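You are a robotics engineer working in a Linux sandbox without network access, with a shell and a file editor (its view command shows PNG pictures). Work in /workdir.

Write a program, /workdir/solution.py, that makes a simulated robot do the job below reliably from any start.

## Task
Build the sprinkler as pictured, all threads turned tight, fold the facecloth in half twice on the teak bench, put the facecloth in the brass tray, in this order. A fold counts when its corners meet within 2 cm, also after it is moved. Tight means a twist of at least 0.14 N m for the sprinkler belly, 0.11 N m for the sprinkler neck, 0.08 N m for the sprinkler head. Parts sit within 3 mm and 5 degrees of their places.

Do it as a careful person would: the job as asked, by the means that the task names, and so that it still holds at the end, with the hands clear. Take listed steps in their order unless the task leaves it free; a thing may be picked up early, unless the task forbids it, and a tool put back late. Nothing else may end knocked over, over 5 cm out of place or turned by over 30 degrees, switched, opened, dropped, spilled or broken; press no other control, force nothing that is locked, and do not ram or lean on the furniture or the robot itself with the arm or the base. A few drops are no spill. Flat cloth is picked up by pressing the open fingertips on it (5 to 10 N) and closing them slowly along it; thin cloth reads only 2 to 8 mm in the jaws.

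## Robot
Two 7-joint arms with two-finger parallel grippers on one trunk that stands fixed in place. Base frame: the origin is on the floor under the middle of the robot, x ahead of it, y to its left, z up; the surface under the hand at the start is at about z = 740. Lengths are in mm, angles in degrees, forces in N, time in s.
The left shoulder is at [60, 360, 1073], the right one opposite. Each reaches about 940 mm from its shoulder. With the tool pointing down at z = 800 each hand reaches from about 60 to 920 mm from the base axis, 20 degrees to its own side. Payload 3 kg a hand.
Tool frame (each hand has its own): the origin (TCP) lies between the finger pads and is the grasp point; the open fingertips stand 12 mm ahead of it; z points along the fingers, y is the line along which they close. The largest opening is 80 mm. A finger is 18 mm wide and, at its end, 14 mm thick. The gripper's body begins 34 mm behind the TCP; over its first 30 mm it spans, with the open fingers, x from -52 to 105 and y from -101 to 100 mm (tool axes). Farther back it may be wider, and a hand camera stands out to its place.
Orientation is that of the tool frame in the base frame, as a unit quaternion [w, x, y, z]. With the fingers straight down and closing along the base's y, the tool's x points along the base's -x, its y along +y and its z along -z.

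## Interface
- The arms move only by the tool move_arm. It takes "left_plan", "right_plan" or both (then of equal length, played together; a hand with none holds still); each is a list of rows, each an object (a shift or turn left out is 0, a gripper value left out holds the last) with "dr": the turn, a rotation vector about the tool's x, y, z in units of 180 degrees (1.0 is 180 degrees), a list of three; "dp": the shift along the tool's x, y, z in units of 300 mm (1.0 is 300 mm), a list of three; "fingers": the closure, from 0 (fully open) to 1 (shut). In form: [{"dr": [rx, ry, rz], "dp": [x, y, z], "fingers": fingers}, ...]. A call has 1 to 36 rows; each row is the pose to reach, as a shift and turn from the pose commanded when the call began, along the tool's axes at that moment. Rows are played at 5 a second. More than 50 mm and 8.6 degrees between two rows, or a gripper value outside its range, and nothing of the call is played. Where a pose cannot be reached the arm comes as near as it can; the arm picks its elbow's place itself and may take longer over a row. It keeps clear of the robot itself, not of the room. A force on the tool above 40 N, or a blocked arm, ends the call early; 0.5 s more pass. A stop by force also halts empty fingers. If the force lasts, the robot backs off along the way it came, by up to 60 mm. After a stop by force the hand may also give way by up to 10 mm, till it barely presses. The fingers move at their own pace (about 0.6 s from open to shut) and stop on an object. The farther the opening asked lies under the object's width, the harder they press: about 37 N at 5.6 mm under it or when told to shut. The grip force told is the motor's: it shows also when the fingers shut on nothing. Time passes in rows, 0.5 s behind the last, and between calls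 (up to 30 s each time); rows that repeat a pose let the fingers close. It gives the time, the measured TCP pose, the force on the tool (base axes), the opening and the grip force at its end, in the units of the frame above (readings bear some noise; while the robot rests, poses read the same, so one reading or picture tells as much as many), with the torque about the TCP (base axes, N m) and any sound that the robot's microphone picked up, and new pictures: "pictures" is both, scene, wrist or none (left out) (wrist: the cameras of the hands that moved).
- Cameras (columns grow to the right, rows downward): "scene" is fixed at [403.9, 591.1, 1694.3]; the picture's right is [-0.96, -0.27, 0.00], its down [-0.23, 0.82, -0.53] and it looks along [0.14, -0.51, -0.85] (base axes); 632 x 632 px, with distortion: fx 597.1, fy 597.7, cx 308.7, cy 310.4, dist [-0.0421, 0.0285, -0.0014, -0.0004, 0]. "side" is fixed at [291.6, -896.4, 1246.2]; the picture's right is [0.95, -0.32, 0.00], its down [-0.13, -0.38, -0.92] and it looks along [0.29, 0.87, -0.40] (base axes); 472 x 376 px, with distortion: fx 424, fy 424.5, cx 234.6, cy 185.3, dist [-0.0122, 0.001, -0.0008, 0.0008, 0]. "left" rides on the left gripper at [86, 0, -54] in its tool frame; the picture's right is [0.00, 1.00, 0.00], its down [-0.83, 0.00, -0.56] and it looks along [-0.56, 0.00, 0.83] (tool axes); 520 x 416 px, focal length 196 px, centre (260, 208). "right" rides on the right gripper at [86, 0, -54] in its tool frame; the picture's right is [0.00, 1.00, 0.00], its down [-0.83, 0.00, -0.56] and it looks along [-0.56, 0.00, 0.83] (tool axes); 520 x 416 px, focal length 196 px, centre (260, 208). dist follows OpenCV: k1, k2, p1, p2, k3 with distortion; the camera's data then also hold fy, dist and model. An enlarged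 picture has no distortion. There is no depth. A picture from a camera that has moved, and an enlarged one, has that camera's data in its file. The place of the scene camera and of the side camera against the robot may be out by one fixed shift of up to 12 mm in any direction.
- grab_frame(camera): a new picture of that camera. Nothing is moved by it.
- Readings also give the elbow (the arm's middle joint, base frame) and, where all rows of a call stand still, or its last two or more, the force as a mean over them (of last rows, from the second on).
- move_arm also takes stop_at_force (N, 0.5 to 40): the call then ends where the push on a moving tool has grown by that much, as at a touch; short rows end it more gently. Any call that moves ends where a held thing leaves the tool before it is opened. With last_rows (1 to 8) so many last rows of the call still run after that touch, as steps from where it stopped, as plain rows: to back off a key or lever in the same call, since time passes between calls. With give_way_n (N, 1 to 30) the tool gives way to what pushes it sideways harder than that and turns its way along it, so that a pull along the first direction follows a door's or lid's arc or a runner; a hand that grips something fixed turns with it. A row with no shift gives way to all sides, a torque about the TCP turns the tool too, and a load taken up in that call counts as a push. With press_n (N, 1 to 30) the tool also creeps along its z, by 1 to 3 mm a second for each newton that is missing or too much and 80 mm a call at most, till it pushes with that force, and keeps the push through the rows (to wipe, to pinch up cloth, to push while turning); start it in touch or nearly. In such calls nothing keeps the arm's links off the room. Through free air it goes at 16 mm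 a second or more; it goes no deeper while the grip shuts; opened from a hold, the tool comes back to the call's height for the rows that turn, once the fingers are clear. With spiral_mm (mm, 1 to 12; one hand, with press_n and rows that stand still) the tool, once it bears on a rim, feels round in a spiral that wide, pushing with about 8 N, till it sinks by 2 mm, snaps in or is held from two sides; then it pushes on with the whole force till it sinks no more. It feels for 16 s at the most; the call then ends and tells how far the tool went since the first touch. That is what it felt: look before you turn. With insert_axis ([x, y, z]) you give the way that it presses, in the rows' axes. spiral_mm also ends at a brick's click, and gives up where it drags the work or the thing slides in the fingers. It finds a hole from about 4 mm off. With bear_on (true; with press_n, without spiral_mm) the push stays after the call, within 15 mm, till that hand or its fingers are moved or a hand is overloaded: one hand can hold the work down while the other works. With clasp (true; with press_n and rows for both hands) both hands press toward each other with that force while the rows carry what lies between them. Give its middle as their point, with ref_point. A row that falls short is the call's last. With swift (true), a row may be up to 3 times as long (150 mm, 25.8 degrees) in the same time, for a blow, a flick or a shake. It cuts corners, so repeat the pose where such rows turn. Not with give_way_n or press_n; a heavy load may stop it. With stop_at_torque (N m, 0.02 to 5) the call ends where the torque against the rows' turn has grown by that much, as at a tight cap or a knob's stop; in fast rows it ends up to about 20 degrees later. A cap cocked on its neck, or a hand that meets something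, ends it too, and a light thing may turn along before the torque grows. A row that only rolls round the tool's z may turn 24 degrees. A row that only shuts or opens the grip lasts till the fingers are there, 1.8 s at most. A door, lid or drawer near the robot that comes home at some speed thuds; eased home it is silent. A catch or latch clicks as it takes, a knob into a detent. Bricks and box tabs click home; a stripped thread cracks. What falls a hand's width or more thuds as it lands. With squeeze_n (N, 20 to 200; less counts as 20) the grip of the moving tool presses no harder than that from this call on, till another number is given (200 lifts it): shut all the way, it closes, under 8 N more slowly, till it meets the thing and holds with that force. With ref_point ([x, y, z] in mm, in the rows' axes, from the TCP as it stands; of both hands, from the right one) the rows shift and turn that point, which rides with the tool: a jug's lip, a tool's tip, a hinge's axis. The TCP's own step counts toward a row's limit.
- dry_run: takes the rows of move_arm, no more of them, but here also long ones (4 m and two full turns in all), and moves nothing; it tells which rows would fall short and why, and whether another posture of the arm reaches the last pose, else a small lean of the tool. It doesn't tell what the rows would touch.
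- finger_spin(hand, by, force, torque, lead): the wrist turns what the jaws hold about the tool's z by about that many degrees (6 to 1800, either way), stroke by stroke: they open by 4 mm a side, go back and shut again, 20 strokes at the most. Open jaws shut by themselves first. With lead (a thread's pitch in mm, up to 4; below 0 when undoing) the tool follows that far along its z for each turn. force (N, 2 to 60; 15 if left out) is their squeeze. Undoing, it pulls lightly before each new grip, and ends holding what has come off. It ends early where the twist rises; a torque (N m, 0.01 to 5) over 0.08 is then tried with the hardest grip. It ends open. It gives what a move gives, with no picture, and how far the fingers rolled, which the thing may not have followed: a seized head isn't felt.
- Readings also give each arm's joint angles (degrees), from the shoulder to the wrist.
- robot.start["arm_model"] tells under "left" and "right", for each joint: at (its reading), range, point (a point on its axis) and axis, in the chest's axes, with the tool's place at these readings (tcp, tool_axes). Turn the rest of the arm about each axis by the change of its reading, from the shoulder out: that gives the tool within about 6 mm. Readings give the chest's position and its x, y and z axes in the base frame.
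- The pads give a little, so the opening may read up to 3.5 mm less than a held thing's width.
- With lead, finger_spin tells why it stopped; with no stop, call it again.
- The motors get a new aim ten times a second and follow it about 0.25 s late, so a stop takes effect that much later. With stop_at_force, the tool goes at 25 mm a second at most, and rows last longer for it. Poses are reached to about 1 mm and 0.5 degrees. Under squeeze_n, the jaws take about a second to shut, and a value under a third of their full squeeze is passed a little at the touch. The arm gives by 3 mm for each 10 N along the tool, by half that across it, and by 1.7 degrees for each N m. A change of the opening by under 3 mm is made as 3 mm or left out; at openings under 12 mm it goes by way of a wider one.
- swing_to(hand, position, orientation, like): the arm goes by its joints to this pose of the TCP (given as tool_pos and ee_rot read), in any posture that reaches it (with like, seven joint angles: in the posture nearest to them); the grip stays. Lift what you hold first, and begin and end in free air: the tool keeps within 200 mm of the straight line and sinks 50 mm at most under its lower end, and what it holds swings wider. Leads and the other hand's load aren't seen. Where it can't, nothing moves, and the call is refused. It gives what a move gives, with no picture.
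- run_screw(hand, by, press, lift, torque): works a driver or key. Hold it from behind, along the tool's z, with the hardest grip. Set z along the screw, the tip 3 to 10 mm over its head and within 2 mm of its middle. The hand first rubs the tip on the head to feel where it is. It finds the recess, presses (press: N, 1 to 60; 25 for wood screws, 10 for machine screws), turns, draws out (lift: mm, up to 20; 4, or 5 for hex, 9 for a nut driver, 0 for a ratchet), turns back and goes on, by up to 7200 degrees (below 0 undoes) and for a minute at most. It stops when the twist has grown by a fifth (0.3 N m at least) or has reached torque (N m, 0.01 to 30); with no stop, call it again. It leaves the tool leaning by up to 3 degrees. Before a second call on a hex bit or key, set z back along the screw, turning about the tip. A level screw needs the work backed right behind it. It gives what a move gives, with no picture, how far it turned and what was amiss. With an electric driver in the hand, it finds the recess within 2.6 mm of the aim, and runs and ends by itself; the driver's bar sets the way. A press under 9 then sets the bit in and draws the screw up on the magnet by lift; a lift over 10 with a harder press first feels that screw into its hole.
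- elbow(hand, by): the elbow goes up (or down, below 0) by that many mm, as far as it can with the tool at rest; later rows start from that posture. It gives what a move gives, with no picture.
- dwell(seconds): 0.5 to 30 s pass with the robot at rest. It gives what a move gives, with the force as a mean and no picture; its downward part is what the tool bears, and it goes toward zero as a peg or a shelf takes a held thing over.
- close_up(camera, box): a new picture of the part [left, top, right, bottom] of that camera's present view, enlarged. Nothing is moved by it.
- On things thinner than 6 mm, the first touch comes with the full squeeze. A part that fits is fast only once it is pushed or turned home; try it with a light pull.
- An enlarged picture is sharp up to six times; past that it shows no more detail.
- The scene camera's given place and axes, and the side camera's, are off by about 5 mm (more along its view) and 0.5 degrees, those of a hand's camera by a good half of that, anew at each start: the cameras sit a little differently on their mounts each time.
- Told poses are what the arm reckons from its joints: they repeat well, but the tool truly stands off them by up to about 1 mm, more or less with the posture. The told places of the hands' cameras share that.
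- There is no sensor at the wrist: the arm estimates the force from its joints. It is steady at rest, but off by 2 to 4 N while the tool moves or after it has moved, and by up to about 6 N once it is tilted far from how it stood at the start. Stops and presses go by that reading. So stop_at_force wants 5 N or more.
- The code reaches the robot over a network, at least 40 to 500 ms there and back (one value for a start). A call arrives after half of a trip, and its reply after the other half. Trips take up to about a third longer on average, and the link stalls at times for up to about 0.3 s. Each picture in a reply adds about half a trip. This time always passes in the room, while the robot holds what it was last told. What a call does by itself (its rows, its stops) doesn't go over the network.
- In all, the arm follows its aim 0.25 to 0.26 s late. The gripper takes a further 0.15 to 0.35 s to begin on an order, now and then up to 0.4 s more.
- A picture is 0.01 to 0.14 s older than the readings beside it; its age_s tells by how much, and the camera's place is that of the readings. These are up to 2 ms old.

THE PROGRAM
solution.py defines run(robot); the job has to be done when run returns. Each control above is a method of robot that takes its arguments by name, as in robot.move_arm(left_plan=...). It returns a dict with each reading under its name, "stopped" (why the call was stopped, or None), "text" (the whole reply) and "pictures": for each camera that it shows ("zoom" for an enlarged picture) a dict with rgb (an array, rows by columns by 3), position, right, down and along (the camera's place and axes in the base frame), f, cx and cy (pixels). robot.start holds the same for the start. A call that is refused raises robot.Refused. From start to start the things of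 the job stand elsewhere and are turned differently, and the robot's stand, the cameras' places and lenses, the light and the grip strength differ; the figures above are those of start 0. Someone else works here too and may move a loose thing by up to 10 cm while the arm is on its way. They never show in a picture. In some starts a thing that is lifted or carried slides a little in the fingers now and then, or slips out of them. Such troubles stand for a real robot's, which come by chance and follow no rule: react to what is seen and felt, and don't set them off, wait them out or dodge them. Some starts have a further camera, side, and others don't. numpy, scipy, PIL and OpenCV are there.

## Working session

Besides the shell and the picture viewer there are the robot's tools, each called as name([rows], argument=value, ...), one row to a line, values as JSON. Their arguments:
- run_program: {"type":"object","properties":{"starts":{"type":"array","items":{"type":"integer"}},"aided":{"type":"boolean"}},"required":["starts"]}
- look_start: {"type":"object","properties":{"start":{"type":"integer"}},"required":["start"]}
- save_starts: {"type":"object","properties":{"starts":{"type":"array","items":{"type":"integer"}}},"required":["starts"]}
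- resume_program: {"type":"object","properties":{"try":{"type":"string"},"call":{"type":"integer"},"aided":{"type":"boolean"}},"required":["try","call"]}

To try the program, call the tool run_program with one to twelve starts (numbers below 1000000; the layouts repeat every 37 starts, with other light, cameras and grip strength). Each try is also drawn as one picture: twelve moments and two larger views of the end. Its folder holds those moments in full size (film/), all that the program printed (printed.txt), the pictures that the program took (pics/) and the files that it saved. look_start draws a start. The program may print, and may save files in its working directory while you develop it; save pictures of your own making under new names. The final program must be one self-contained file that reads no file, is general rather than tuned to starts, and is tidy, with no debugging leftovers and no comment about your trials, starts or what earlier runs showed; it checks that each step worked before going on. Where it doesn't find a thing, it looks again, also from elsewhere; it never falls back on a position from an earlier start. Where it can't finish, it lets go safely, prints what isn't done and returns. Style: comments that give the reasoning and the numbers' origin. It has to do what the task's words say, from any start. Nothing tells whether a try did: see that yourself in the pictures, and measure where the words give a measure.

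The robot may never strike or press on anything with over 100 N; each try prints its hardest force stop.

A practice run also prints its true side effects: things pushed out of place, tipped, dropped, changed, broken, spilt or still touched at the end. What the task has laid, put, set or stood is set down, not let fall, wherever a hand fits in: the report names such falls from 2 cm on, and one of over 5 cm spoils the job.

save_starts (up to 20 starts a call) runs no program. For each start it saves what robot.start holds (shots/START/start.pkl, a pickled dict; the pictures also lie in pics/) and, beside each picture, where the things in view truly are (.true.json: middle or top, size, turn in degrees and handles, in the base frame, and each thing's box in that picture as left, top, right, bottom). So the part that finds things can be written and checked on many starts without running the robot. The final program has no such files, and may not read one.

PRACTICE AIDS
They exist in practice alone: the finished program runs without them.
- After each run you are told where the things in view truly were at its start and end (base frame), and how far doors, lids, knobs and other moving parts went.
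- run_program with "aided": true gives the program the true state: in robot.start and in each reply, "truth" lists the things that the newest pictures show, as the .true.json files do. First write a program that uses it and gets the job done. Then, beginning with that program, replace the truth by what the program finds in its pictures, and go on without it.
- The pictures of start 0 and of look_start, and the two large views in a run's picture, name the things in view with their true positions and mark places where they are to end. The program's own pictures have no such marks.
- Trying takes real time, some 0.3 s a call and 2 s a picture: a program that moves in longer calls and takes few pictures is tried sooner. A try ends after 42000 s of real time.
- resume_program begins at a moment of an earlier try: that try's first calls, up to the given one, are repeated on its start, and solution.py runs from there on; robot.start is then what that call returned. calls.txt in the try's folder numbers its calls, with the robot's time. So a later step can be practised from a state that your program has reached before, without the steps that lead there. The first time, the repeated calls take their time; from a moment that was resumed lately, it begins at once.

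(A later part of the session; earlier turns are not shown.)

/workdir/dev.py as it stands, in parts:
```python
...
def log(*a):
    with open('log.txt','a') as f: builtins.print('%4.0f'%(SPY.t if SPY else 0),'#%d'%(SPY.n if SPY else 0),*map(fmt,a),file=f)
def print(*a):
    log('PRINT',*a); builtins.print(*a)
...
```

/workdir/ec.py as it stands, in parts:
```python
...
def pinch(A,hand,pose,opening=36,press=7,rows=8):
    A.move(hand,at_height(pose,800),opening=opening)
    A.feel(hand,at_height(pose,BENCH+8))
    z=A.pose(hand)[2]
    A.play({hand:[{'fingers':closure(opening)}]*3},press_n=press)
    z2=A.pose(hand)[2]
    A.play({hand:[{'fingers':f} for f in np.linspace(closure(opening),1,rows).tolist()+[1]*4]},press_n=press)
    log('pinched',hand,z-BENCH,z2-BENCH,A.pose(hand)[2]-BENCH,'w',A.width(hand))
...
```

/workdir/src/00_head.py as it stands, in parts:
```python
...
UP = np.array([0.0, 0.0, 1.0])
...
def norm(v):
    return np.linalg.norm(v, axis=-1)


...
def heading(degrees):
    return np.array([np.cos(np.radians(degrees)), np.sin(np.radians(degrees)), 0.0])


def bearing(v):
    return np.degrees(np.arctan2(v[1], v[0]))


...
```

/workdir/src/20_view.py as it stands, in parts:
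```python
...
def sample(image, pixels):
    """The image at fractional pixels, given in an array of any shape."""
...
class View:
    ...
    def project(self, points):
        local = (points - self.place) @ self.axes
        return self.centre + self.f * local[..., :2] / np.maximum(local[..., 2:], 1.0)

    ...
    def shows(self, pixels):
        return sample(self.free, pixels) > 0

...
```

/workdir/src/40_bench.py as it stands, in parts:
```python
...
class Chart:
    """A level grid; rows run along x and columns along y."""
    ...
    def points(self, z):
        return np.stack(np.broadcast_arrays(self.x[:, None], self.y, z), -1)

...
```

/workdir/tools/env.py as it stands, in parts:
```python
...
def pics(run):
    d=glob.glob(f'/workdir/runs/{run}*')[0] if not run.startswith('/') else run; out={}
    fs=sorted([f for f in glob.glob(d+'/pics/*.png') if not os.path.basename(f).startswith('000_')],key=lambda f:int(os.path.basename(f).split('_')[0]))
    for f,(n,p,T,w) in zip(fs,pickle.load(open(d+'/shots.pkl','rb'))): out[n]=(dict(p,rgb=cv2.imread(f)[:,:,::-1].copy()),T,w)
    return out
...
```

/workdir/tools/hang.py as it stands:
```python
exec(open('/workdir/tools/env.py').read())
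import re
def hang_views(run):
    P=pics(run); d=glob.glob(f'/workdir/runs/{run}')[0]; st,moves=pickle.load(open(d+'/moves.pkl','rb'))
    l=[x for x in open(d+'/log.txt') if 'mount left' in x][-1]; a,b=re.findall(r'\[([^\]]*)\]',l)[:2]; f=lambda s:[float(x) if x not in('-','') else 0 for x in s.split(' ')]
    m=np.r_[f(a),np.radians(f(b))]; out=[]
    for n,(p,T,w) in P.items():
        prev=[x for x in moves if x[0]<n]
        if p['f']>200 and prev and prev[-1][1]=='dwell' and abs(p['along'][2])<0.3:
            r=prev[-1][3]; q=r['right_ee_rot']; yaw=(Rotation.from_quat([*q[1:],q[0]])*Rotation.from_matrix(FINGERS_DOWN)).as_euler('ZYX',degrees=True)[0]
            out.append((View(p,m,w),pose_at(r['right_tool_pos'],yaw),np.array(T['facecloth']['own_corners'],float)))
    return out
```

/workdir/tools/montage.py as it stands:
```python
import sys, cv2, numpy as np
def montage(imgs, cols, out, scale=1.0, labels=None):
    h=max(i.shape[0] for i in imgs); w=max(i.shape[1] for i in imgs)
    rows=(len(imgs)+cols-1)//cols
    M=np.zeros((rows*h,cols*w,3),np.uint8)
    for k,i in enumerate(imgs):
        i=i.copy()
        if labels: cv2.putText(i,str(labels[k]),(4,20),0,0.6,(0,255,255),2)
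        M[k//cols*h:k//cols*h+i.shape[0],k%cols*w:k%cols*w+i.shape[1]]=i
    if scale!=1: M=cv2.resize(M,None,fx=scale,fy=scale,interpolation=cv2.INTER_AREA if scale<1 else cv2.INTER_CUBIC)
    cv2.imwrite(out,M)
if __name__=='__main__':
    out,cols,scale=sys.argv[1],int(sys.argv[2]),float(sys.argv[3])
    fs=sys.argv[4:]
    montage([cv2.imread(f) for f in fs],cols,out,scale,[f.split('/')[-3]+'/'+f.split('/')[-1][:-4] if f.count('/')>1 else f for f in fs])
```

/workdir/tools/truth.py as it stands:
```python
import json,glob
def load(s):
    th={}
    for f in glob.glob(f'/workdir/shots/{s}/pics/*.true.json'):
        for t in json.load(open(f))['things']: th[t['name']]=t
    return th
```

```bash
cd /workdir && cat src/55_scout.py src/65_build.py
```

```text
# ---------------------------------------------------------------- looking at the sprinkler
OVERVIEW = pose_at((430, 280, 1090), pitch=15)  # shows the bench from the tray to the wall
# From the board's middle: x, y and the pitch at which the fingers hide none of the parts.
SURVEY = ((-15, -140, 15), (-100, 0, 5), (-15, 140, 15), (-60, 280, 10))
# Yaw from the arm's heading, pitch and distance. Seen from opposite sides, a camera's errors
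# cancel; to measure those errors takes two distances as well.
STUDY = ((85, -10, 130), (-30, -10, 130), (-145, -10, 130))
CALIBRATION = ((90, 0, 120), (10, 0, 220), (-70, 0, 120), (-145, 0, 190))
SURE = 0.3  # fitted parts score 0.4 to 0.7, and fits to the wrong thing under 0.25


class Scout:
    """Finds the sprinkler's parts with the left hand's camera and keeps the room up to date."""

    def __init__(self, arms, eyes):
        self.arms, self.eyes = arms, eyes
        self.room = None
        self.calibrated = False

    def survey(self, built, started, attempt):
        """Looks the bench over for the foot, with the parts that are on it, and the loose parts."""
        aside = heading(137 * attempt) * min(25 * attempt, 50)  # each time from other places
        now = self.arms.pose('left')
        self.arms.move('left', at_height(now, max(now[2], 1060)))
        self.arms.move('left', shifted(OVERVIEW, aside), opening=WIDE_OPEN)
        self.arms.raise_elbow('left')
        whole = self.eyes.whole('left')
        board = Layout([whole]).board
        # The parts start on the board or just beside it. Later they may be anywhere up to the wall.
        area = Oblong(board.centre + [-20, 90 * bool(attempt), 0], 0, (480, 700) if attempt else (420, 420))
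        views = []
        for x, y, pitch in SURVEY[:4 if attempt else 3]:
            spot = np.maximum(board.centre + [x, y, 0] + aside, [350, 0, 1040])
            self.arms.move('left', pose_at(spot, pitch=pitch))
            views.append(self.eyes.closer('left', area.corners(), tiles=2))
        if not self.calibrated:
            self.find_parts([whole, *views], area, [[FOOT]])
            self.calibrate()
            for view in (whole, *views):
                view.remount(self.eyes.mount['left'])
        loose = [step.shape for step in STEPS[built + started:]]
        # A small shape fits inside a large thing, so the large ones are found first.
        self.find_parts([whole, *views], area, [[STACKS[built + started]]] + [
            [shape] for shape in loose if shape.reach > 30] + [[s for s in loose if s.reach <= 30]])

    def find_parts(self, views, area, groups):
        self.room = Room(Layout(views), self.arms.chain)
        search = Search(views[1:], self.room.layout)
        log('  layout', self.room.layout.front - SPY.truth['bench']['top'][0], self.room.layout.wall - SPY.truth['bench']['top'][1]) if 'bench' in SPY.truth else 0
        for shapes in groups:
            while shapes:
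                part, sure = search.find(shapes, area.centre, np.r_[area.half + 30, 0], count=2)
                log('  found', part, sure)
                if sure < 0.25:
                    break
                self.room.parts[part.shape.name] = part
                search.explain(part)
                shapes = [shape for shape in shapes if shape is not part.shape]
        if 'foot' not in self.room.parts:
            raise Mishap('the foot was not seen')

    def viewpoint(self, part, yaw, pitch, distance):
        """The pose nearest to the one asked for that is free and points the fingers at the part."""
        points = self.room.obstacles()
        choices = itertools.product(range(-60, 61, 20), (0, 15, 30, 45), (0, 40, 80, 130, 190))
        for turn, lean, more in sorted(choices, key=lambda c: abs(c[0]) + c[1] + c[2] / 3):
            pose = pose_at(part.centre, arm_heading('left', part.centre) + yaw + turn, pitch + lean)
            pose = backed(pose, distance + more)
            if (in_reach('left', pose) and self.room.gap(pose, WIDE_OPEN, points) > 25
                    and self.room.route(stance(self.arms, 'left'), pose, WIDE_OPEN)):
                return pose
        raise Mishap(f'there was no place to see the {part.shape.name} from')

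    def look_round(self, part, looks):
        """Enlarged pictures of a part from several sides."""
        straighten(self.arms, self.room, 'left')
        wound = self.arms.pose('left')[3] - arm_heading('left', part.centre)
        views = []
        for look in looks[::1 if abs(looks[0][0] - wound) < abs(looks[-1][0] - wound) else -1]:
            travel(self.arms, self.room, 'left', self.viewpoint(part, *look), WIDE_OPEN)
            self.arms.raise_elbow('left')
            views.append(self.eyes.closer('left', part.envelope(18)))
        return views

    def calibrate(self):
        """Measures how the camera sits on the hand, with the foot on the board as the mark."""
        foot = self.room.parts['foot']
        # The other parts are not known yet, so the hand keeps over the tallest.
        views = self.look_round(foot, CALIBRATION)
        mount = np.zeros(6)
        foot = align(views, stack_at(foot.centre, 0), (6, 6, 0, 0), (12, 8, 6, 4, 3, 2, 1.5, 1, 0.7, 0.7), mount)
        log('  mount', mount[:3], np.degrees(mount[3:]), foot, edge_support(views, foot))
        if min(edge_support([view], foot) for view in views) < 0.45:
            raise Mishap('the foot did not stay put while it was looked at')
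        self.eyes.mount['left'], self.calibrated = mount, True

    def study(self, name):
        """Looks closely at a loose part and returns it as it now lies."""
        if name not in self.room.parts:
            raise Mishap(f'the {name} was not seen')
        part = self.room.parts[name]
        search = Search(self.look_round(part, STUDY), self.room.layout)
        for other in self.room.others(name):
            search.explain(other)
        part, sure = search.find([part.shape], part.centre, np.array([18, 18, 0]), known=[part])
        log('  study', part, sure, 'turned', max([f[1] for f in search.fits if f[0].axis @ part.axis < 0.9] + [0]))
        if sure < SURE:
            raise Mishap(f'the {name} was not where it had been')
        self.room.parts[name] = part
        return part

    def locate_stack(self, views, count):
        """The foot with so many parts on it, as these pictures show it."""
        before = stack_at(self.room.parts['foot'].centre, count)
        stack = align(views, before, (8, 8, 0.5, 0), windows=(12, 9, 6, 4, 3, 2, 1.5, 1, 0.7))
        log('  stack', stack, stack.centre - before.centre, [edge_support([v], stack) for v in views])
        if min(edge_support([view], stack) for view in views) < 0.3:
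            raise Mishap('the foot was not where it had been')
        return stack

    def inspect(self, built):
        """Looks at the next step's seat. Returns its part, or None if that is not there."""
        step = STEPS[built]
        whole = stack_at(self.room.parts['foot'].centre, built + 1)
        views = self.look_round(whole, STUDY)
        stack = self.locate_stack(views, built)
        self.room.parts['foot'] = stack_at(stack.centre, built + 1)
        seated = stack.at(step.seat + step.shape.height / 2)
        fits = [align(views, Part(step.shape, seated + UP * rise), (1, 1, 2, 3), windows=(3, 2, 1.5, 1, 0.7))
                for rise in (0, 4, 8)]
        part = max(fits, key=lambda fit: edge_support(views, fit))
        log('  inspect', part, edge_support(views, part), part.centre - seated)
        return part if edge_support(views, part) > 0.3 else None


# ---------------------------------------------------------------- building the sprinkler
STROKE = WOUND_UP - UNWOUND - 5
# The foot is loose on the board. A light push keeps it still while a thread runs in. It then
# slips round at about 0.013 N m for each newton, so the push sets the twist and also limits it.
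LIGHT_PUSH, FIRM_PUSHES = 7, (15, 18, 21, 24)
# A part finds its seat from about 1.2 mm off, so these aims leave no gap between them.
NUDGES = [np.zeros(3)] + [heading(angle) * reach for reach, count in ((1.4, 6), (2.8, 12))
                          for angle in np.arange(count) * 360 / count]
CROWDED = 125  # nearer to the foot than this, the hand's body may not fit in beside the stack


class Builder:
    """Builds the sprinkler on its foot with the left hand."""

    def __init__(self, arms, eyes):
        self.arms, self.eyes = arms, eyes
        self.scout = Scout(arms, eyes)
        self.built = 0  # steps that are done
        self.started = False  # whether the next step's part has got onto its seat
        self.held = None  # the part in the hand as it lay when it was taken, and the grip

    @property
    def room(self):
        return self.scout.room

    def build(self):
        """Returns whether the sprinkler is complete."""
        mishaps = []  # how many steps were done at each
        while mishaps.count(self.built) < 8:
            try:
                self.free_the_hand()
                self.scout.survey(self.built, self.started, len(mishaps))
                while self.built < len(STEPS):
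                    self.add(STEPS[self.built])
                return True
            except Mishap as mishap:
                print(f'Sprinkler: {mishap}.')
                mishaps.append(self.built)
        return False

    def add(self, step):
        if self.started:
            part = self.on_its_seat(step)
            self.take(part, top_grip(part, step, arm_heading('left', part.centre) + WOUND_UP))
        else:
            if self.built < 3:
                self.clear_round_the_foot()
            self.take(*self.ready(step))
            self.insert(step)
        if step.thread:
            self.screw(step)
        else:
            self.arms.roll('left', 20, press_n=LIGHT_PUSH)  # a little turn lets it slip home
        self.let_go()
        part = self.on_its_seat(step)
        if abs(part.at(0)[2] - BOARD_TOP - step.seat) > 2.5 or part.tilt > 4:
            raise Mishap(f'the {step.shape.name} is not home')
        self.built, self.started = self.built + 1, False

    def on_its_seat(self, step):
        part = self.scout.inspect(self.built)
        if part is None:
            self.started = False
            raise Mishap(f'the {step.shape.name} is not on its seat')
        return part

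    def ready(self, step):
        """Gets a part to stand upright where it can be taken from above. Returns it and that grip."""
        name = step.shape.name
        for _ in range(7):
            part = self.scout.study(name)
            grip = plan_top_grip(self.arms, self.room, part, step) if part.tilt < 6 else None
            if grip:
                return part, grip
            if not self.shift(part, step):  # clear the nearest neighbour away
                loose = [other for other in self.room.others(name) if other.shape.name != 'foot']
                loose.sort(key=lambda other: norm(other.surface() - part.centre).min())
                if not (loose and self.shift(self.scout.study(loose[0].shape.name))):
                    raise Mishap(f'there was no way to take the {name}')
        raise Mishap(f'the {name} would not stand up')

    def shift(self, part, step=None):
        """Sets a part down in the open; for a step, nearer upright. Returns whether there was a way."""
        plan = (step and part.tilt >= 6 and plan_move(self.arms, self.room, part, tippings(part, step))
                or plan_move(self.arms, self.room, part, carryings(part)))
        log('  move', plan)
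        if plan:
            self.take(part, plan[0])
            self.set_down(plan[1])
        return bool(plan)

    def clear_round_the_foot(self):
        """Moves the last parts off, where the hand could not get at them beside the tall neck."""
        for step in STEPS[3:]:
            part = self.room.parts.get(step.shape.name)
            if part and norm((part.centre - self.room.parts['foot'].centre)[:2]) < CROWDED:
                self.shift(self.scout.study(step.shape.name), step)

    def take(self, part, grip):
        """Grips a part, if it is still where it was seen."""
        arms, name, pose = self.arms, part.shape.name, grip.pose
        lookout, hover = hover_over(part, pose)
        travel(arms, self.room, 'left', lookout, WIDE_OPEN)
        view = self.eyes.closer('left', part.envelope(8))
        again = align([view], part, (1, 1, 0.5, 1), windows=(1.5, 1, 0.7))
        log('  check', name, again.centre - part.centre, edge_support([view], again))
        if edge_support([view], again) < 0.3 or norm(again.centre - part.centre) > 2.5:
            raise Mishap(f'the {name} has moved')
        arms.grip(['left'], grip.opening)
        if arms.feel('left', hover, pose) and norm((arms.pose('left') - pose)[:3]) > 2.5:
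            raise Mishap(f'the hand touched something on its way to the {name}')
        arms.grip(['left'], 0)
        self.held = (part, grip._replace(pose=arms.pose('left')))
        log('  took', name, arms.width('left'), grip.width, (arms.pose('left') - pose))
        self.check_hold()

    def check_hold(self):
        part, grip = self.held
        # A part gripped askew, or at a flange, may go over onto a narrower piece.
        if not grip.width / 2 < self.arms.width('left') < grip.width + 5:
            raise Mishap(f'the {part.shape.name} is not properly in the hand')

    def load(self):
        part, grip = self.held
        return part.carried(grip.pose, self.arms.pose('left'))

    def set_down(self, place):
        arms = self.arms
        travel(arms, self.room, 'left', shifted(place, UP * 20), load=self.load())
        self.check_hold()
        arms.feel('left', shifted(place, -UP * 3), stride=2)
        log('  set down', arms.pose('left') - place, arms.width('left'))
        arms.move('left', shifted(arms.pose('left'), UP * 1.0))
        part = self.load()
        self.room.parts[part.shape.name] = part
        self.let_go()

    def let_go(self):
        """Takes the push off, opens the jaws just enough, and draws them back off the part."""
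        arms = self.arms
        arms.ease('left')
        if self.held:
            arms.grip(['left'], max(self.held[1].opening, arms.width('left') + JAW_PLAY[-1]))
        self.held = None
        pose = arms.pose('left')
        arms.move('left', backed(pose, 15), backed(pose, 55), stride=15)

    def free_the_hand(self):
        """After a mishap: sets down what is still held, and backs off."""
        arms = self.arms
        if self.held and not self.started and arms.width('left') > 4:
            grip = Grip(arms.pose('left'), arms.width('left'), arms.width('left') + JAW_PLAY[0])
            self.held = (self.load(), grip)
            place = plan_set_down(self.room, stance(arms, 'left'), *self.held, grip.pose[4])
            if place is None:
                raise Mishap('there was no room to set the part down')
            self.set_down(place)
        elif self.held or arms.pose('left')[2] < 1000:
            self.let_go()

    def foot_of_load(self, step):
        """Where the bottom of the upright part in the hand is, counted from the TCP."""
        pose = self.arms.pose('left')
        fingers = axes_of(pose)[:, 2]
        meant = Part(step.shape, pose[:3] + fingers * (step.top_grip[0] - step.shape.height / 2), -fingers)
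        views = [self.eyes.closer('left', meant.envelope(14))]
        # It may have slid toward the tips.
        fits = [align(views, Part(step.shape, meant.centre + fingers * slid, -fingers),
                      (0.7, 0.7, 3, 2), windows=(4, 3, 2, 1.5, 1, 0.7)) for slid in (0, 5, 10, 15)]
        part = max(fits, key=lambda fit: edge_support(views, fit))
        log('  in hand', part.at(0) - meant.at(0), part.tilt, edge_support(views, part))
        if (edge_support(views, part) < SURE or part.tilt > 4
                or norm((part.centre - meant.centre)[:2]) > 3):
            raise Mishap(f'the {step.shape.name} has slipped askew in the hand')
        return part.at(0) - pose[:3]

    def insert(self, step):
        """Carries the held part over the stack and lowers it onto its seat."""
        arms, room, name = self.arms, self.room, step.shape.name
        stack = room.parts['foot']
        over = stack.at(stack.shape.height + step.top_grip[0] + 22)
        yaw = arm_heading('left', over) + WOUND_UP
        travel(arms, room, 'left', pose_at(over, yaw - 180), load=self.load())
        views = [self.eyes.closer('left', stack.envelope(10))]
        arms.move('left', pose_at(over, yaw))
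        views.append(self.eyes.closer('left', stack.envelope(10)))
        self.check_hold()
        stack = self.scout.locate_stack(views, self.built)
        offset = self.foot_of_load(step)
        seat = stack.at(step.seat + step.run)
        for nudge in NUDGES:
            aim = pose_at(seat + nudge - offset, yaw)
            clear = stack.at(stack.shape.height + 5)[2] - offset[2]
            arms.settle('left', at_height(aim, clear))
            arms.feel('left', shifted(aim, -UP * 4), stride=2)
            log('  inserted', name, nudge[:2], arms.pose('left') - aim, arms.reply['left_contact_force'])
            if arms.pose('left')[2] < aim[2] + 2.5:
                break
            arms.move('left', at_height(arms.pose('left'), clear + 10))
            self.check_hold()
            again = self.foot_of_load(step)
            if abs(again[2] - offset[2]) > 2.5:  # it has slid since
                offset = again
        else:
            raise Mishap(f'the {name} did not go in')
        arms.ease('left')
        self.started = True
        del room.parts[name]
        room.parts['foot'] = stack_at(stack.centre, self.built + 1)

    def twist(self, **options):
        """Turns on in short steps and returns the mean torque, whose error changes with each move."""
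        readings = []
        for _ in range(6):
            self.arms.roll('left', 7, **options)
            readings.append(self.arms.reply['left_ft_torque'][2])
        log('    twist', options, np.mean(readings), readings, self.arms.pose('left')[2], self.arms.width('left'))
        return np.mean(readings)

    def wind_back(self, pose, width):
        """Opens the jaws round the part and turns them back for the next stroke."""
        self.arms.ease('left')
        self.arms.grip(['left'], width + 10)
        self.arms.roll('left', self.arms.pose('left')[3] - pose[3])
        self.arms.move('left', pose)

    def screw(self, step):
        """Turns the held part in, stroke by stroke, till it bears the twist that the task asks for."""
        arms, thread, width = self.arms, step.thread, step.top_grip[1]
        home = at_height(arms.pose('left'), BOARD_TOP + step.seat + step.top_grip[0])
        strokes = int(np.ceil(thread.turns * 360 / STROKE))
        for left in range(strokes)[::-1]:
            arms.roll('left', STROKE, press_n=LIGHT_PUSH)
            log('    stroke', arms.pose('left') - home, arms.width('left'), arms.reply['left_ft_torque'][2])
            self.wind_back(shifted(home, UP * step.run * left / strokes), width)
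            if left:
                arms.grip(['left'], 0)
                self.check_hold()
        # What the torque reads with nothing in the jaws, over the same stretch of the turn.
        idle = np.mean([self.twist(), self.twist()])
        for push in FIRM_PUSHES:
            self.wind_back(home, width)
            arms.grip(['left'], 0)
            self.check_hold()
            for _ in range(3):
                if self.twist(press_n=push) - idle > thread.twist:
                    return
                if arms.pose('left')[2] < home[2] - 5:  # the pads have slid down the part
                    break
        raise Mishap(f'the {step.shape.name} did not come tight')
```

```bash
cd /workdir && cat > tools/h1.py <<'E'
exec(open('/workdir/tools/hang.py').read())
for s in (28,5,10,23,3,12,35,24,16):
    H=hang_views(f'030_start{s}')
    print(s,len(H),H[0][0].rgb.shape,round(H[0][0].f))
    for k in (2,3):
        o=[]
        for v,p,C in H:
            q=(C[k]-p[:3])@Rotation.from_euler('z',p[3],degrees=True).as_matrix(); o.append('%d/%d/%d'%(bearing(q),norm(q[:2]),-q[2]))
        print('  ',k,' '.join(o),'R',round(norm(q)))
E
python3 tools/h1.py; grep -h "left w\|turned\|stretched" runs/030_start{28,5,10,23,3,12,35,24,16}/log.txt | cut -c1-170 | head -40
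```

```text
28 8 (416, 520, 3) 392
   2 61/91/378 80/93/378 78/89/379 73/96/377 72/98/377 69/99/377 71/99/376 69/98/377 R 390
   3 -98/28/488 -85/24/489 -85/30/489 -86/27/490 -86/21/491 -91/21/491 -89/19/491 -94/21/491 R 492
5 8 (416, 520, 3) 392
   2 138/71/360 153/69/360 126/84/377 132/78/377 138/74/378 143/80/382 -175/80/384 -147/67/385 R 392
   3 -41/69/478 -34/69/479 -98/62/483 -84/65/483 -77/69/482 -81/65/485 -44/59/484 -5/59/485 R 489
10 8 (416, 520, 3) 392
   2 38/97/350 39/104/350 40/103/349 65/98/349 65/93/351 55/97/351 53/97/351 58/96/351 R 364
   3 -70/29/471 -60/27/471 -52/28/471 -53/42/471 -63/44/472 -52/32/472 -54/33/472 -59/37/472 R 474
23 8 (416, 520, 3) 392
   2 -93/84/355 -72/93/357 -66/93/358 -60/97/358 -62/93/360 -60/94/360 -61/93/360 -61/94/360 R 373
   3 55/31/472 67/26/473 75/26/472 67/23/473 79/24/473 82/22/472 83/21/473 89/21/473 R 474
3 8 (416, 520, 3) 392
   2 106/134/356 91/168/355 76/190/352 59/195/353 43/191/354 27/170/355 11/145/353 -3/103/353 R 369
   3 175/75/471 127/64/472 74/62/471 38/85/471 10/105/472 -15/121/472 -38/131/471 -61/137/471 R 492
12 8 (416, 520, 3) 392
   2 95/87/380 94/95/377 104/93/378 115/95/378 114/94/379 110/97/379 106/96/380 98/98/382 R 395
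   3 -105/63/488 -106/62/488 -93/62/489 -86/61/490 -87/62/490 -91/60/490 -103/61/491 -108/61/491 R 495
35 8 (416, 520, 3) 392
   2 58/93/355 61/92/354 63/96/353 58/95/353 56/96/354 56/95/354 54/97/354 56/96/353 R 367
   3 -74/45/470 -74/37/471 -67/41/472 -63/37/471 -62/35/472 -60/35/471 -63/36/472 -64/37/471 R 473
24 8 (416, 520, 3) 392
   2 116/89/365 106/92/368 106/95/372 101/94/374 105/94/373 106/93/372 117/92/371 120/91/369 R 381
   3 -48/52/485 -64/50/485 -76/47/487 -82/48/487 -77/47/487 -74/48/487 -64/48/488 -61/47/488 R 491
16 8 (416, 520, 3) 392
   2 122/82/373 120/88/374 129/87/373 133/88/372 135/88/372 140/87/372 142/83/373 138/84/373 R 383
   3 -78/59/486 -81/59/487 -69/60/487 -66/59/487 -61/61/486 -57/60/487 -62/60/487 -65/59/488 R 492
  87 #49 turned 20 [[599 -465 1077] [578 -410 1313] [601 -307 952] [586 -420 838]] open 0.13 top 1323
  94 #54 left w 2.7
 103 #57 stretched [[862 -298 795] [831 -315 1044] [487 -190 1061] [484 -183 784]] open 0.17 top 1061
 103 #58   gaps stretched [366 40] [257 40] [59 30 -10 77 5 73 29] [2 47 4 49 -3 84 -156]
  84 #50 turned -95 [[493 -337 1086] [442 -283 1317] [466 -237 942] [377 -329 842]] open 0.14 top 1325
  90 #55 left w 0
 102 #59 stretched [[601 -228 836] [697 -204 1052] [557 -342 767] [549 -355 763]] open 0.26 top 1057
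 102 #60   gaps stretched [386 40] [218 40] [66 -4 -10 125 -1 60 37] [16 16 -0 98 0 65 -144]
  92 #49 turned 31 [[515 -401 1066] [489 -343 1304] [475 -268 978] [522 -382 859]] open 0.13 top 1327
 100 #54 left w 2.6
 107 #57 stretched [[750 -260 785] [705 -280 1038] [388 -148 1062] [376 -134 786]] open 0.18 top 1062
 107 #58   gaps stretched [369 40] [176 40] [64 12 -9 104 2 64 35] [20 23 -15 90 6 68 -156]
  75 #49 turned 151 [[440 -319 1085] [434 -266 1306] [450 -169 970] [422 -276 857]] open 0.13 top 1323
  82 #54 left w 2.9
  88 #57 stretched [[726 -166 807] [676 -167 1036] [338 -39 1054] [344 -65 776]] open 0.15 top 1054
  88 #58   gaps stretched [342 40] [228 40] [31 -9 22 130 4 58 31] [44 20 -30 96 11 67 -149]
  90 #49 turned -47 [[599 -333 1093] [532 -356 1313] [560 -274 961] [516 -402 842]] open 0.15 top 1326
  98 #54 left w 3.1
 107 #57 stretched [[798 -331 802] [782 -304 1043] [436 -179 1065] [434 -172 787]] open 0.17 top 1065
 107 #58   gaps stretched [384 40] [317 40] [72 23 -21 90 8 69 29] [5 32 -1 74 0 74 -156]
  95 #49 turned -8 [[547 -411 1090] [476 -407 1310] [538 -338 946] [419 -433 840]] open 0.16 top 1325
 103 #54 left w 3.2
 112 #57 stretched [[734 -362 799] [734 -325 1041] [388 -197 1075] [378 -192 796]] open 0.15 top 1075
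 112 #58   gaps stretched [367 40] [210 40] [85 22 -31 93 12 68 31] [14 22 -12 91 5 67 -159]
 168 #83    ! [left hand out of reach, approached as far as the arm can: row 10 (row 10: the arm is stretched; short by 6.0 mm and 1.0 degrees)]
  88 #49 turned 33 [[560 -301 1065] [535 -245 1304] [508 -170 976] [580 -285 859]] open 0.13 top 1326
  96 #54 left w 2.6
 103 #57 stretched [[799 -171 785] [754 -182 1037] [439 -53 1057] [432 -31 779]] open 0.18 top 1057
 103 #58   gaps stretched [385 40] [226 40] [33 5 14 114 -1 61 28] [17 38 -4 65 3 77 -147]
  74 #49 turned -30 [[621 -394 1084] [577 -403 1314] [586 -316 964] [590 -459 843]] open 0.15 top 1324
  81 #54 left w 2.8
  90 #57 stretched [[858 -310 794] [834 -303 1043] [489 -176 1064] [485 -173 785]] open 0.14 top 1064
  90 #58   gaps stretched [362 40] [238 40] [63 29 -16 81 8 71 26] [-0 48 10 48 -8 85 -152]
  92 #49 turned -48 [[511 -352 1087] [436 -359 1312] [487 -285 956] [391 -400 841]] open 0.16 top 1324
  99 #54 left w 3.1
 109 #57 stretched [[682 -274 795] [676 -233 1044] [337 -108 1070] [327 -104 792]] open 0.17 top 1070
 109 #58   gaps stretched [335 40] [220 40] [80 2 -22 117 1 61 38] [24 15 -13 101 4 64 -150]
```

```bash
cd /workdir && python3 - <<'E'
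s=open('tools/env.py').read()
s=s.replace("d=glob.glob(f'/workdir/runs/{run}*')[0] if not","d=sorted(glob.glob(f'/workdir/runs/{run}*'))[0] if not")
open('tools/env.py','w').write(s)
E
cat > tools/h2.py <<'E'
exec(open('/workdir/tools/hang.py').read())
rows=[]
for s in map(int,sys.argv[1:]):
    H=hang_views(f'030_start{s}'); P=H[0][1][:3]
    g=np.stack(np.broadcast_arrays(np.arange(140,-140,-1.5)[None,:],0,-np.arange(260,520,1.5)[:,None]),-1)+P
    ims=np.array([sample(v.rgb,v.project(g)) for v,p,C in H])
    rows.append(np.hstack(ims)[:,:,::-1])
cv2.imwrite('v/a.png',np.vstack(rows))
E
python3 tools/h2.py 28 5 10 23 3 12 35 24 16
```

```text
(no output)
```

View /workdir/v/a.png

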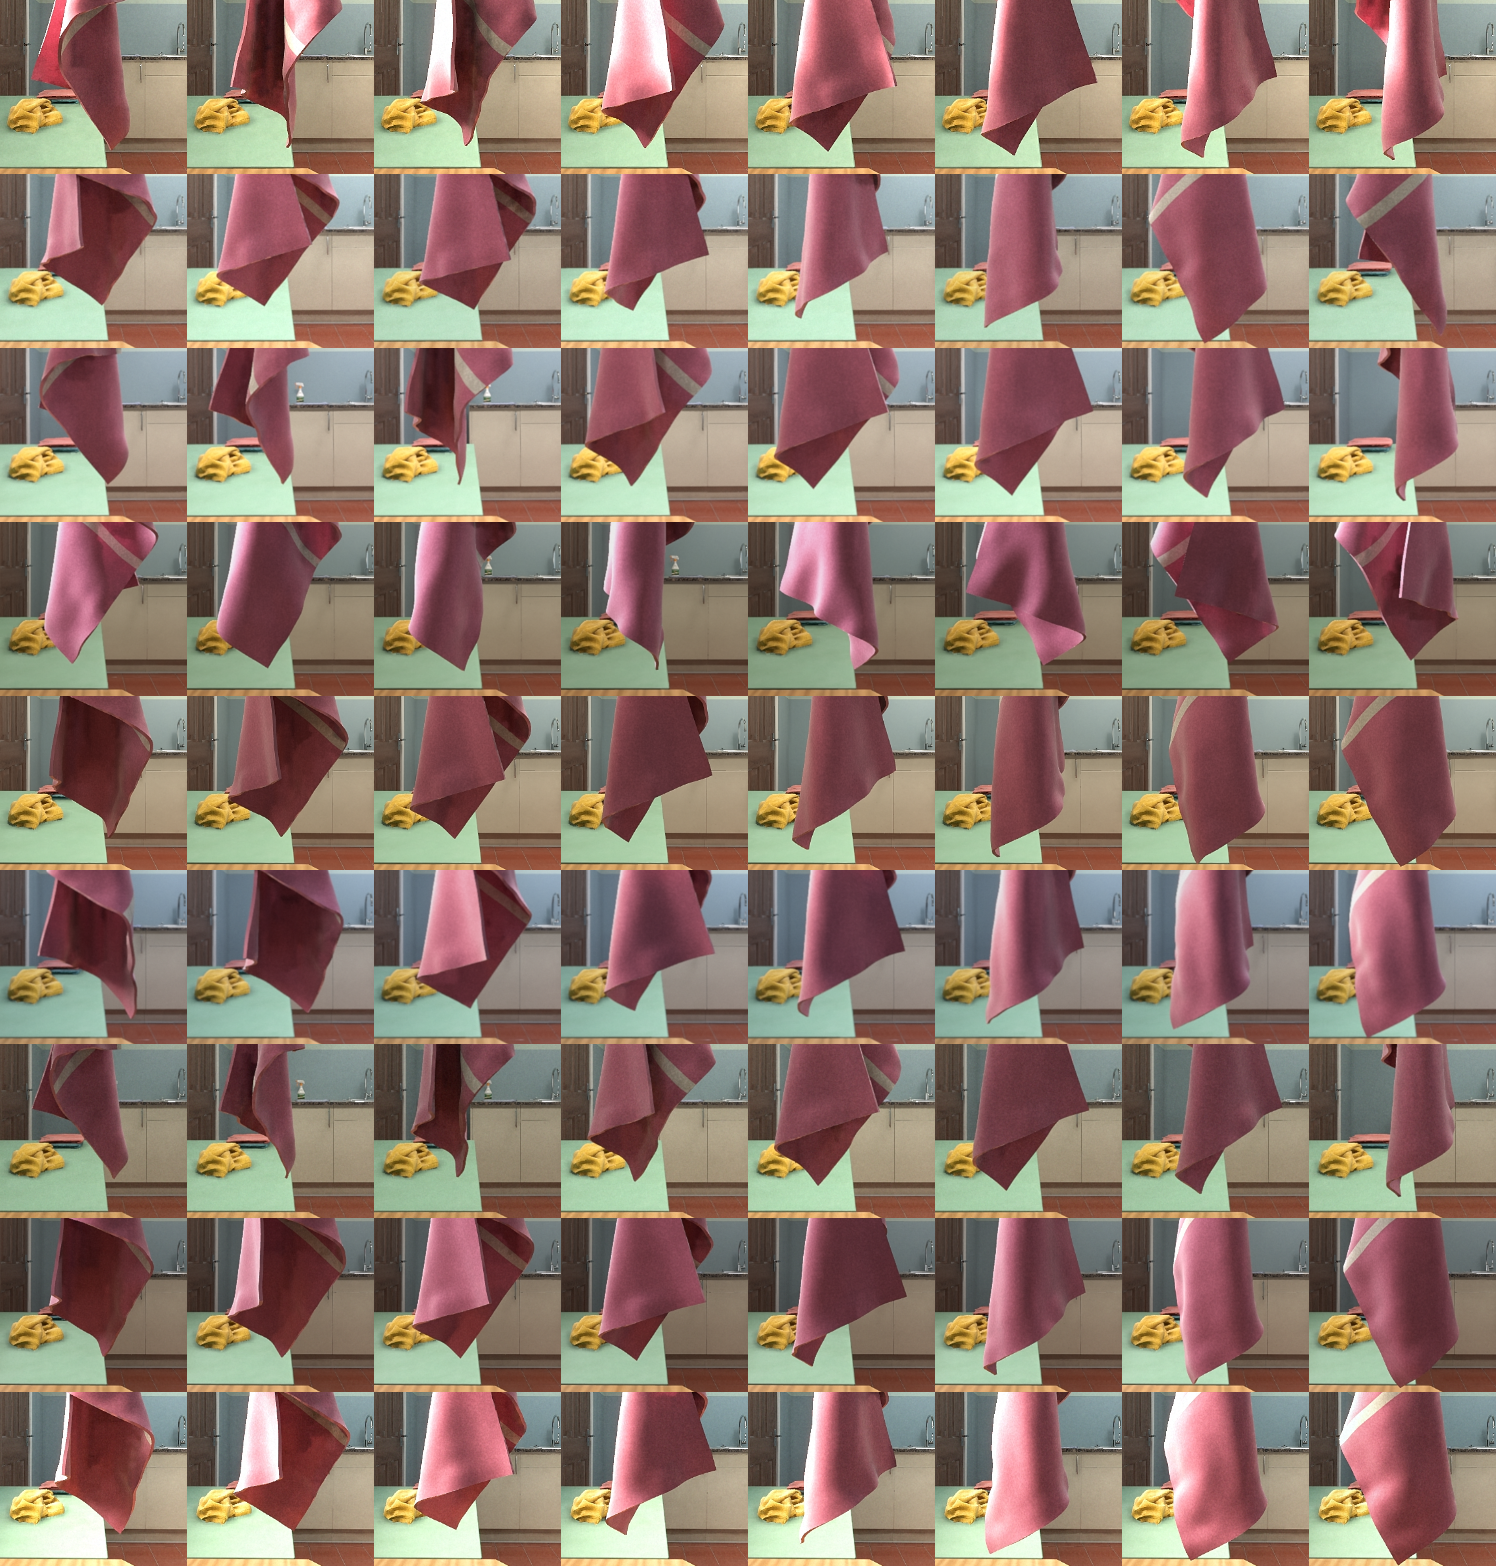

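```bash
cd /workdir && cat > tools/h3.py <<'E'
exec(open('/workdir/tools/hang.py').read())
def hanging_measure(view):
    red,blue=view.hue.transpose(2,0,1)
    return red,blue
rows=[]
for s in (28,5,10,23,3,12,35,24,16):
    H=hang_views(f'030_start{s}'); P=H[0][1][:3]
    g=np.stack(np.broadcast_arrays(np.arange(140,-140,-1.5)[None,:],0,-np.arange(260,520,1.5)[:,None]),-1)+P
    v=H[5][0]; px=v.project(g); h=sample(v.hue,px); l=sample(v.light,px)
    f=lambda i,j:np.median(h[i-4:i+4,j-4:j+4].reshape(-1,2),0).round(2)
    print(s,'cloth',f(40,95),'cab',f(100,175),'wall',f(30,175),'door',f(40,10),'green',f(150,20),'floor',f(160,175),'teak',np.median(h[-2:].reshape(-1,2),0).round(2))
E
python3 tools/h3.py
```

```text
28 cloth [0.59 0.08] cab [ 0.1  -0.17] wall [-0.09 -0.03] door [ 0.19 -0.15] green [-0.16 -0.21] floor [ 0.53 -0.28] teak [ 0.3  -0.43]
5 cloth [0.6  0.15] cab [ 0.08 -0.11] wall [-0.1   0.02] door [ 0.18 -0.1 ] green [-0.18 -0.15] floor [ 0.56 -0.24] teak [ 0.25 -0.35]
10 cloth [0.57 0.15] cab [ 0.09 -0.11] wall [-0.1   0.05] door [ 0.18 -0.09] green [-0.18 -0.15] floor [ 0.56 -0.22] teak [ 0.27 -0.36]
23 cloth [0.56 0.19] cab [ 0.1  -0.17] wall [-0.09 -0.02] door [ 0.2  -0.15] green [-0.17 -0.2 ] floor [ 0.59 -0.3 ] teak [ 0.29 -0.4 ]
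3 cloth [0.6  0.09] cab [ 0.1  -0.17] wall [-0.08 -0.03] door [ 0.2  -0.16] green [-0.18 -0.21] floor [ 0.6  -0.32] teak [ 0.28 -0.43]
12 cloth [0.56 0.2 ] cab [ 0.06 -0.05] wall [-0.13  0.09] door [ 0.14 -0.02] green [-0.22 -0.09] floor [ 0.51 -0.15] teak [ 0.23 -0.3 ]
35 cloth [0.58 0.11] cab [ 0.08 -0.16] wall [-0.12 -0.01] door [ 0.18 -0.15] green [-0.19 -0.19] floor [ 0.53 -0.28] teak [ 0.26 -0.42]
24 cloth [0.6  0.14] cab [ 0.12 -0.15] wall [-0.09  0.01] door [ 0.2  -0.11] green [-0.17 -0.16] floor [ 0.56 -0.26] teak [ 0.27 -0.36]
16 cloth [0.6 0.1] cab [ 0.08 -0.15] wall [-0.15  0.02] door [ 0.15 -0.11] green [-0.15 -0.19] floor [ 0.53 -0.26] teak [ 0.21 -0.35]
```

```bash
cd /workdir && cat >> src/70_cloth.py <<'E'


def pink_measure(view):
    """Above 0 on the pink, even against the red floor; 0 where a lamp's glare leaves no hue."""
    red, blue = view.hue.transpose(2, 0, 1)
    pink = np.clip(np.minimum(red + blue - 0.28, 2 * blue + 0.25) / 0.12, -1, 1)
    return np.where(view.rgb[..., 0] > 250, np.maximum(pink, 0), pink)


class Outline:
    """The hanging cloth as the left camera shows it, drawn on the upright plane through the pinch.

    Rows run down from the pinch and columns along x.
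    """
    STEP, WIDE = 1.5, 180

    def __init__(self, view, pinch):
        self.view, self.pinch = view, pinch
        down, across = np.mgrid[0:580:self.STEP, -self.WIDE:self.WIDE:self.STEP]
        pixels = view.project(pinch[:3] + across[..., None] * heading(0) - down[..., None] * UP)
        drawn = np.float32(sample(np.float32(pink_measure(view)), pixels) * view.shows(pixels))
        blobs = ndimage.label(ndimage.binary_opening(drawn > 0.2))[0]
        cloth = blobs == np.bincount(blobs.ravel(), minlength=2)[1:].argmax() + 1
        self.length = down[cloth].max(initial=0)
        self.beyond = np.float32(ndimage.distance_transform_edt(~cloth & (drawn < -0.2)) * self.STEP)
        # A corner has its long edge up toward the pinch, and its short one inward and down.
        self.tips = ndimage.maximum_filter(np.max([
            cv2.filter2D(drawn, -1, wedge(side * 76, side * -slope)[0])
            for side in (1,) for slope in (10, 30, 50)], axis=0), 3)
E
sed -i '/^def pink_measure/,$d' src/70_cloth.py
cat > tools/h4.py <<'E'
exec(open('/workdir/tools/hang.py').read())
def wedge(first,last,size=22.0,step=1.5):
    """Weights just inside and just outside a wedge that opens anticlockwise from first to last"""
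    near=Chart([-45]*2,[46]*2,step).points(0.0)
    outside=(near@np.transpose([heading(first-90),heading(last+90)])).max(-1)
    weight=np.abs(outside)*np.exp(-0.5*((outside/3.5)**2+(norm(near)/size)**2))
    return [np.float32(part/part.sum()) for part in (weight*(outside<0),weight*(outside>0))]
def pink_measure(view):
    red, blue = view.hue.transpose(2, 0, 1)
    pink = np.clip(np.minimum(red + blue - 0.28, 2 * blue + 0.25) / 0.12, -1, 1)
    return np.where(view.rgb[..., 0] > 250, np.maximum(pink, 0), pink)
class Outline:
    STEP,WIDE=1.5,180
    def __init__(self,view,pinch):
        self.view,self.pinch=view,pinch
        down,across=np.mgrid[0:580:self.STEP,-self.WIDE:self.WIDE:self.STEP]
        pixels=view.project(pinch[:3]+across[...,None]*heading(0)-down[...,None]*UP)
        drawn=np.float32(sample(np.float32(pink_measure(view)),pixels)*view.shows(pixels))
        blobs=ndimage.label(ndimage.binary_opening(drawn>0.2,iterations=2))[0]
        cloth=blobs==np.bincount(blobs.ravel(),minlength=2)[1:].argmax()+1
        self.length=down[cloth].max(initial=0)
        self.beyond=np.float32(ndimage.distance_transform_edt(drawn<-0.2)*self.STEP)
        fits=[]
        for slope in (10,30,50):
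            inner,outer=wedge(194,270+slope,16); k=(inner-outer)/2
            fits.append(np.where(across>0,cv2.filter2D(drawn,-1,k),cv2.filter2D(drawn,-1,k[:,::-1])))
        self.tips=np.max(fits,axis=0); self.drawn=drawn
    def cells(self,points):
        world=self.pinch[:3]+Rotation.from_euler('z',self.pinch[3],degrees=True).apply(points)
        rays=world-self.view.place
        on=self.view.place+rays*(self.pinch[1]-self.view.place[1])/rays[:,1:2]-self.pinch[:3]
        return np.c_[on[:,0]+self.WIDE,-on[:,2]]/self.STEP
def find_tip(O):
    D=np.median([o.length for o in O])
    th,r,R=np.mgrid[-180:180:3.,50:131:3.,D-122:D-79:2.].reshape(3,-1)
    pts=np.c_[r*np.cos(np.radians(th)),r*np.sin(np.radians(th)),-np.sqrt(R*R-r*r)]
    sc=0; per=[]
    for o in O:
        c=o.cells(pts); t=sample(cv2.GaussianBlur(ndimage.maximum_filter(np.clip((o.tips-0.55)/0.35,0,1),3),(0,0),1.2),c); b=np.clip((sample(o.beyond,c)-5)/15,0,1)
        sc=sc+t-b; per.append(t-b)
    k=sc.argmax(); other=sc[norm(pts-pts[k])>40].max()
    return D,pts[k],sc[k],other,np.array(per)[:,k]
if __name__=='__main__':
  rows=[]
  for s in (28,5,10,23,3,12,35,24,16):
    H=hang_views(f'030_start{s}'); O=[Outline(v,p) for v,p,C in H]
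    D,q,sc,other,per=find_tip(O); k=per.argmax(); p,C=H[k][1:]
    t=(C[2]-p[:3])@Rotation.from_euler('z',p[3],degrees=True).as_matrix(); t3=C[3]-p[:3]
    log(s,'D',D,-t3[2],'found',bearing(q),norm(q[:2]),q[2],'true',bearing(t),norm(t[:2]),t[2],'sc',sc,other,per)
    rows.append(np.hstack([np.dstack([(o.drawn+1)*60,(o.drawn+1)*60,np.clip((o.tips-0.55)/0.35,0,1)*135+(o.drawn+1)*60])[170:350,30:210] for o in O]))
  cv2.imwrite('v/a.png',np.vstack(rows))
E
python3 tools/h4.py
```

```text
28 D 480.8 491.3 found 78 95 -377 true 72.3 98.2 -377.3 sc 3.2 1 [0.7 0.56 0 0.09 0.87 0.85 0.14 0]
5 D 465.8 482.7 found 138 77 -375.9 true 138.3 75 -378.7 sc 2.8 0.83 [0 0.29 0.41 0.95 0.97 0.17 0 0]
10 D 464.2 471.9 found 36 104 -349.1 true 40.6 103.5 -349.9 sc 2 1.6 [0.54 0.86 0.9 0 0 0 0.75 -1]
23 D 471.8 472.9 found -63 95 -361.5 true -60.6 94.2 -360.9 sc 2.6 1.6 [0 0 0 0.01 0.88 0.97 0.73 0]
3 D 481.5 488.4 found 126 83 -372.4 true 132.8 85.4 -371.4 sc 2.3 2 [0 0 0.46 0.94 0.96 -0.06 0 0]
12 D 478.5 490.6 found 102 92 -377.4 true 114.3 94.7 -379.6 sc 3.1 1.3 [0.69 0 0 0.06 0.96 0.68 0.74 0]
35 D 465 471.7 found 57 95 -354.5 true 56.4 95.3 -354.7 sc 4.1 1.4 [0.83 0.75 0 0 0.33 0.91 0.89 0.35]
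24 D 474 487.2 found 102 92 -374.9 true 101.5 94.5 -374.2 sc 2.6 1.9 [-0.51 0 0 0.97 0.91 0.94 0.25 0]
16 D 469.5 486.9 found 132 86 -371.7 true 135.8 88.4 -372.9 sc 2.8 1.5 [0 0 0.96 0.89 0.96 -0.01 0 0][ WARN:0@5.928] global loadsave.cpp:1063 imwrite_ Unsupported depth image for selected encoder is fallbacked to CV_8U.
```

```bash
cd /workdir
sed -n 1,30p tools/plantest.py; ls shots/0 shots/0/pics
```

```text
exec(open('/workdir/tools/env.py').read())
import truth
np.set_printoptions(precision=1,suppress=True,linewidth=200)
S0=pickle.load(open('/workdir/shots/0/start.pkl','rb')); CH={h:Chain(S0,h) for h in HANDS}
class FA:
    def __init__(s,p):
        s.p=pose_at(at_height(p.centre,p.centre[2]+150),arm_heading('left',p.centre)+[85,-145][rng.integers(2)]); s.p[:2]+=unit(s.p[:2]-[60,360])*max(0,330-norm(s.p[:2]-[60,360]))
        s.q=CH['left'].track(CH['left'].told,steps_through([pose_at(S0['left_tool_pos']),s.p]))[-1]
    def pose(s,h): return s.p
    def joints(s,h): return s.q
    def reaches(s,*a): return True
def room_of(T):
    L=Layout.__new__(Layout); b=T['sprinkler board']; t=T['brass tray']; l=T['sprinkler leaflet']; B=T['teak bench']['top']
    L.board=Oblong(b['centre'],b['yaw']+90,BOARD_SIZE); L.tray=Oblong(t['centre'],t['yaw']+90,TRAY_SIZE)
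    L.leaflet=Oblong(np.array(l['centre'])-83*heading(l['yaw']+90),l['yaw']+90,(30,420)); L.front=B[0]-399; L.wall=B[1]+650
    return Room(L,CH)
NM={'foot':'sprinkler foot','belly':'sprinkler belly','thimble':'sieve thimble','neck':'sprinkler neck','collar':'petal collar','head':'sprinkler head'}
rng=np.random.default_rng(int(sys.argv[1]))
for st in (map(int,sys.argv[2].split(',')) if len(sys.argv)>2 else range(37)):
    T=truth.load(st)
    if any(v not in T for v in NM.values()) or 'sprinkler leaflet' not in T: print(st,'incomplete'); continue
    R=room_of(T)
    for n,k in NM.items():
        t=T[k]; c=np.array(t['centre']); az=t['yaw'] if n=='neck' else rng.uniform(0,360)
        if n=='collar' and t['tilt']>5:
            loc=R.layout.board.local(c); i=np.argmax(np.abs(loc)-R.layout.board.half); az=bearing(R.layout.board.axes[i]*np.sign(loc[i]))
        R.parts[n]=Part(SH[n],c,np.sin(np.radians(t['tilt']))*heading(az)+np.cos(np.radians(t['tilt']))*UP)
    out=[]; t0=time.time()
    for k,step in enumerate(STEPS):
        for s2 in STEPS[3:]*(k<3):
shots/0:
pics
start.pkl

shots/0/pics:
000_left.json
000_left.png
000_left.true.json
000_right.json
000_right.png
000_right.true.json
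000_scene.json
000_scene.png
000_scene.true.json
000_side.json
000_side.png
000_side.true.json
```

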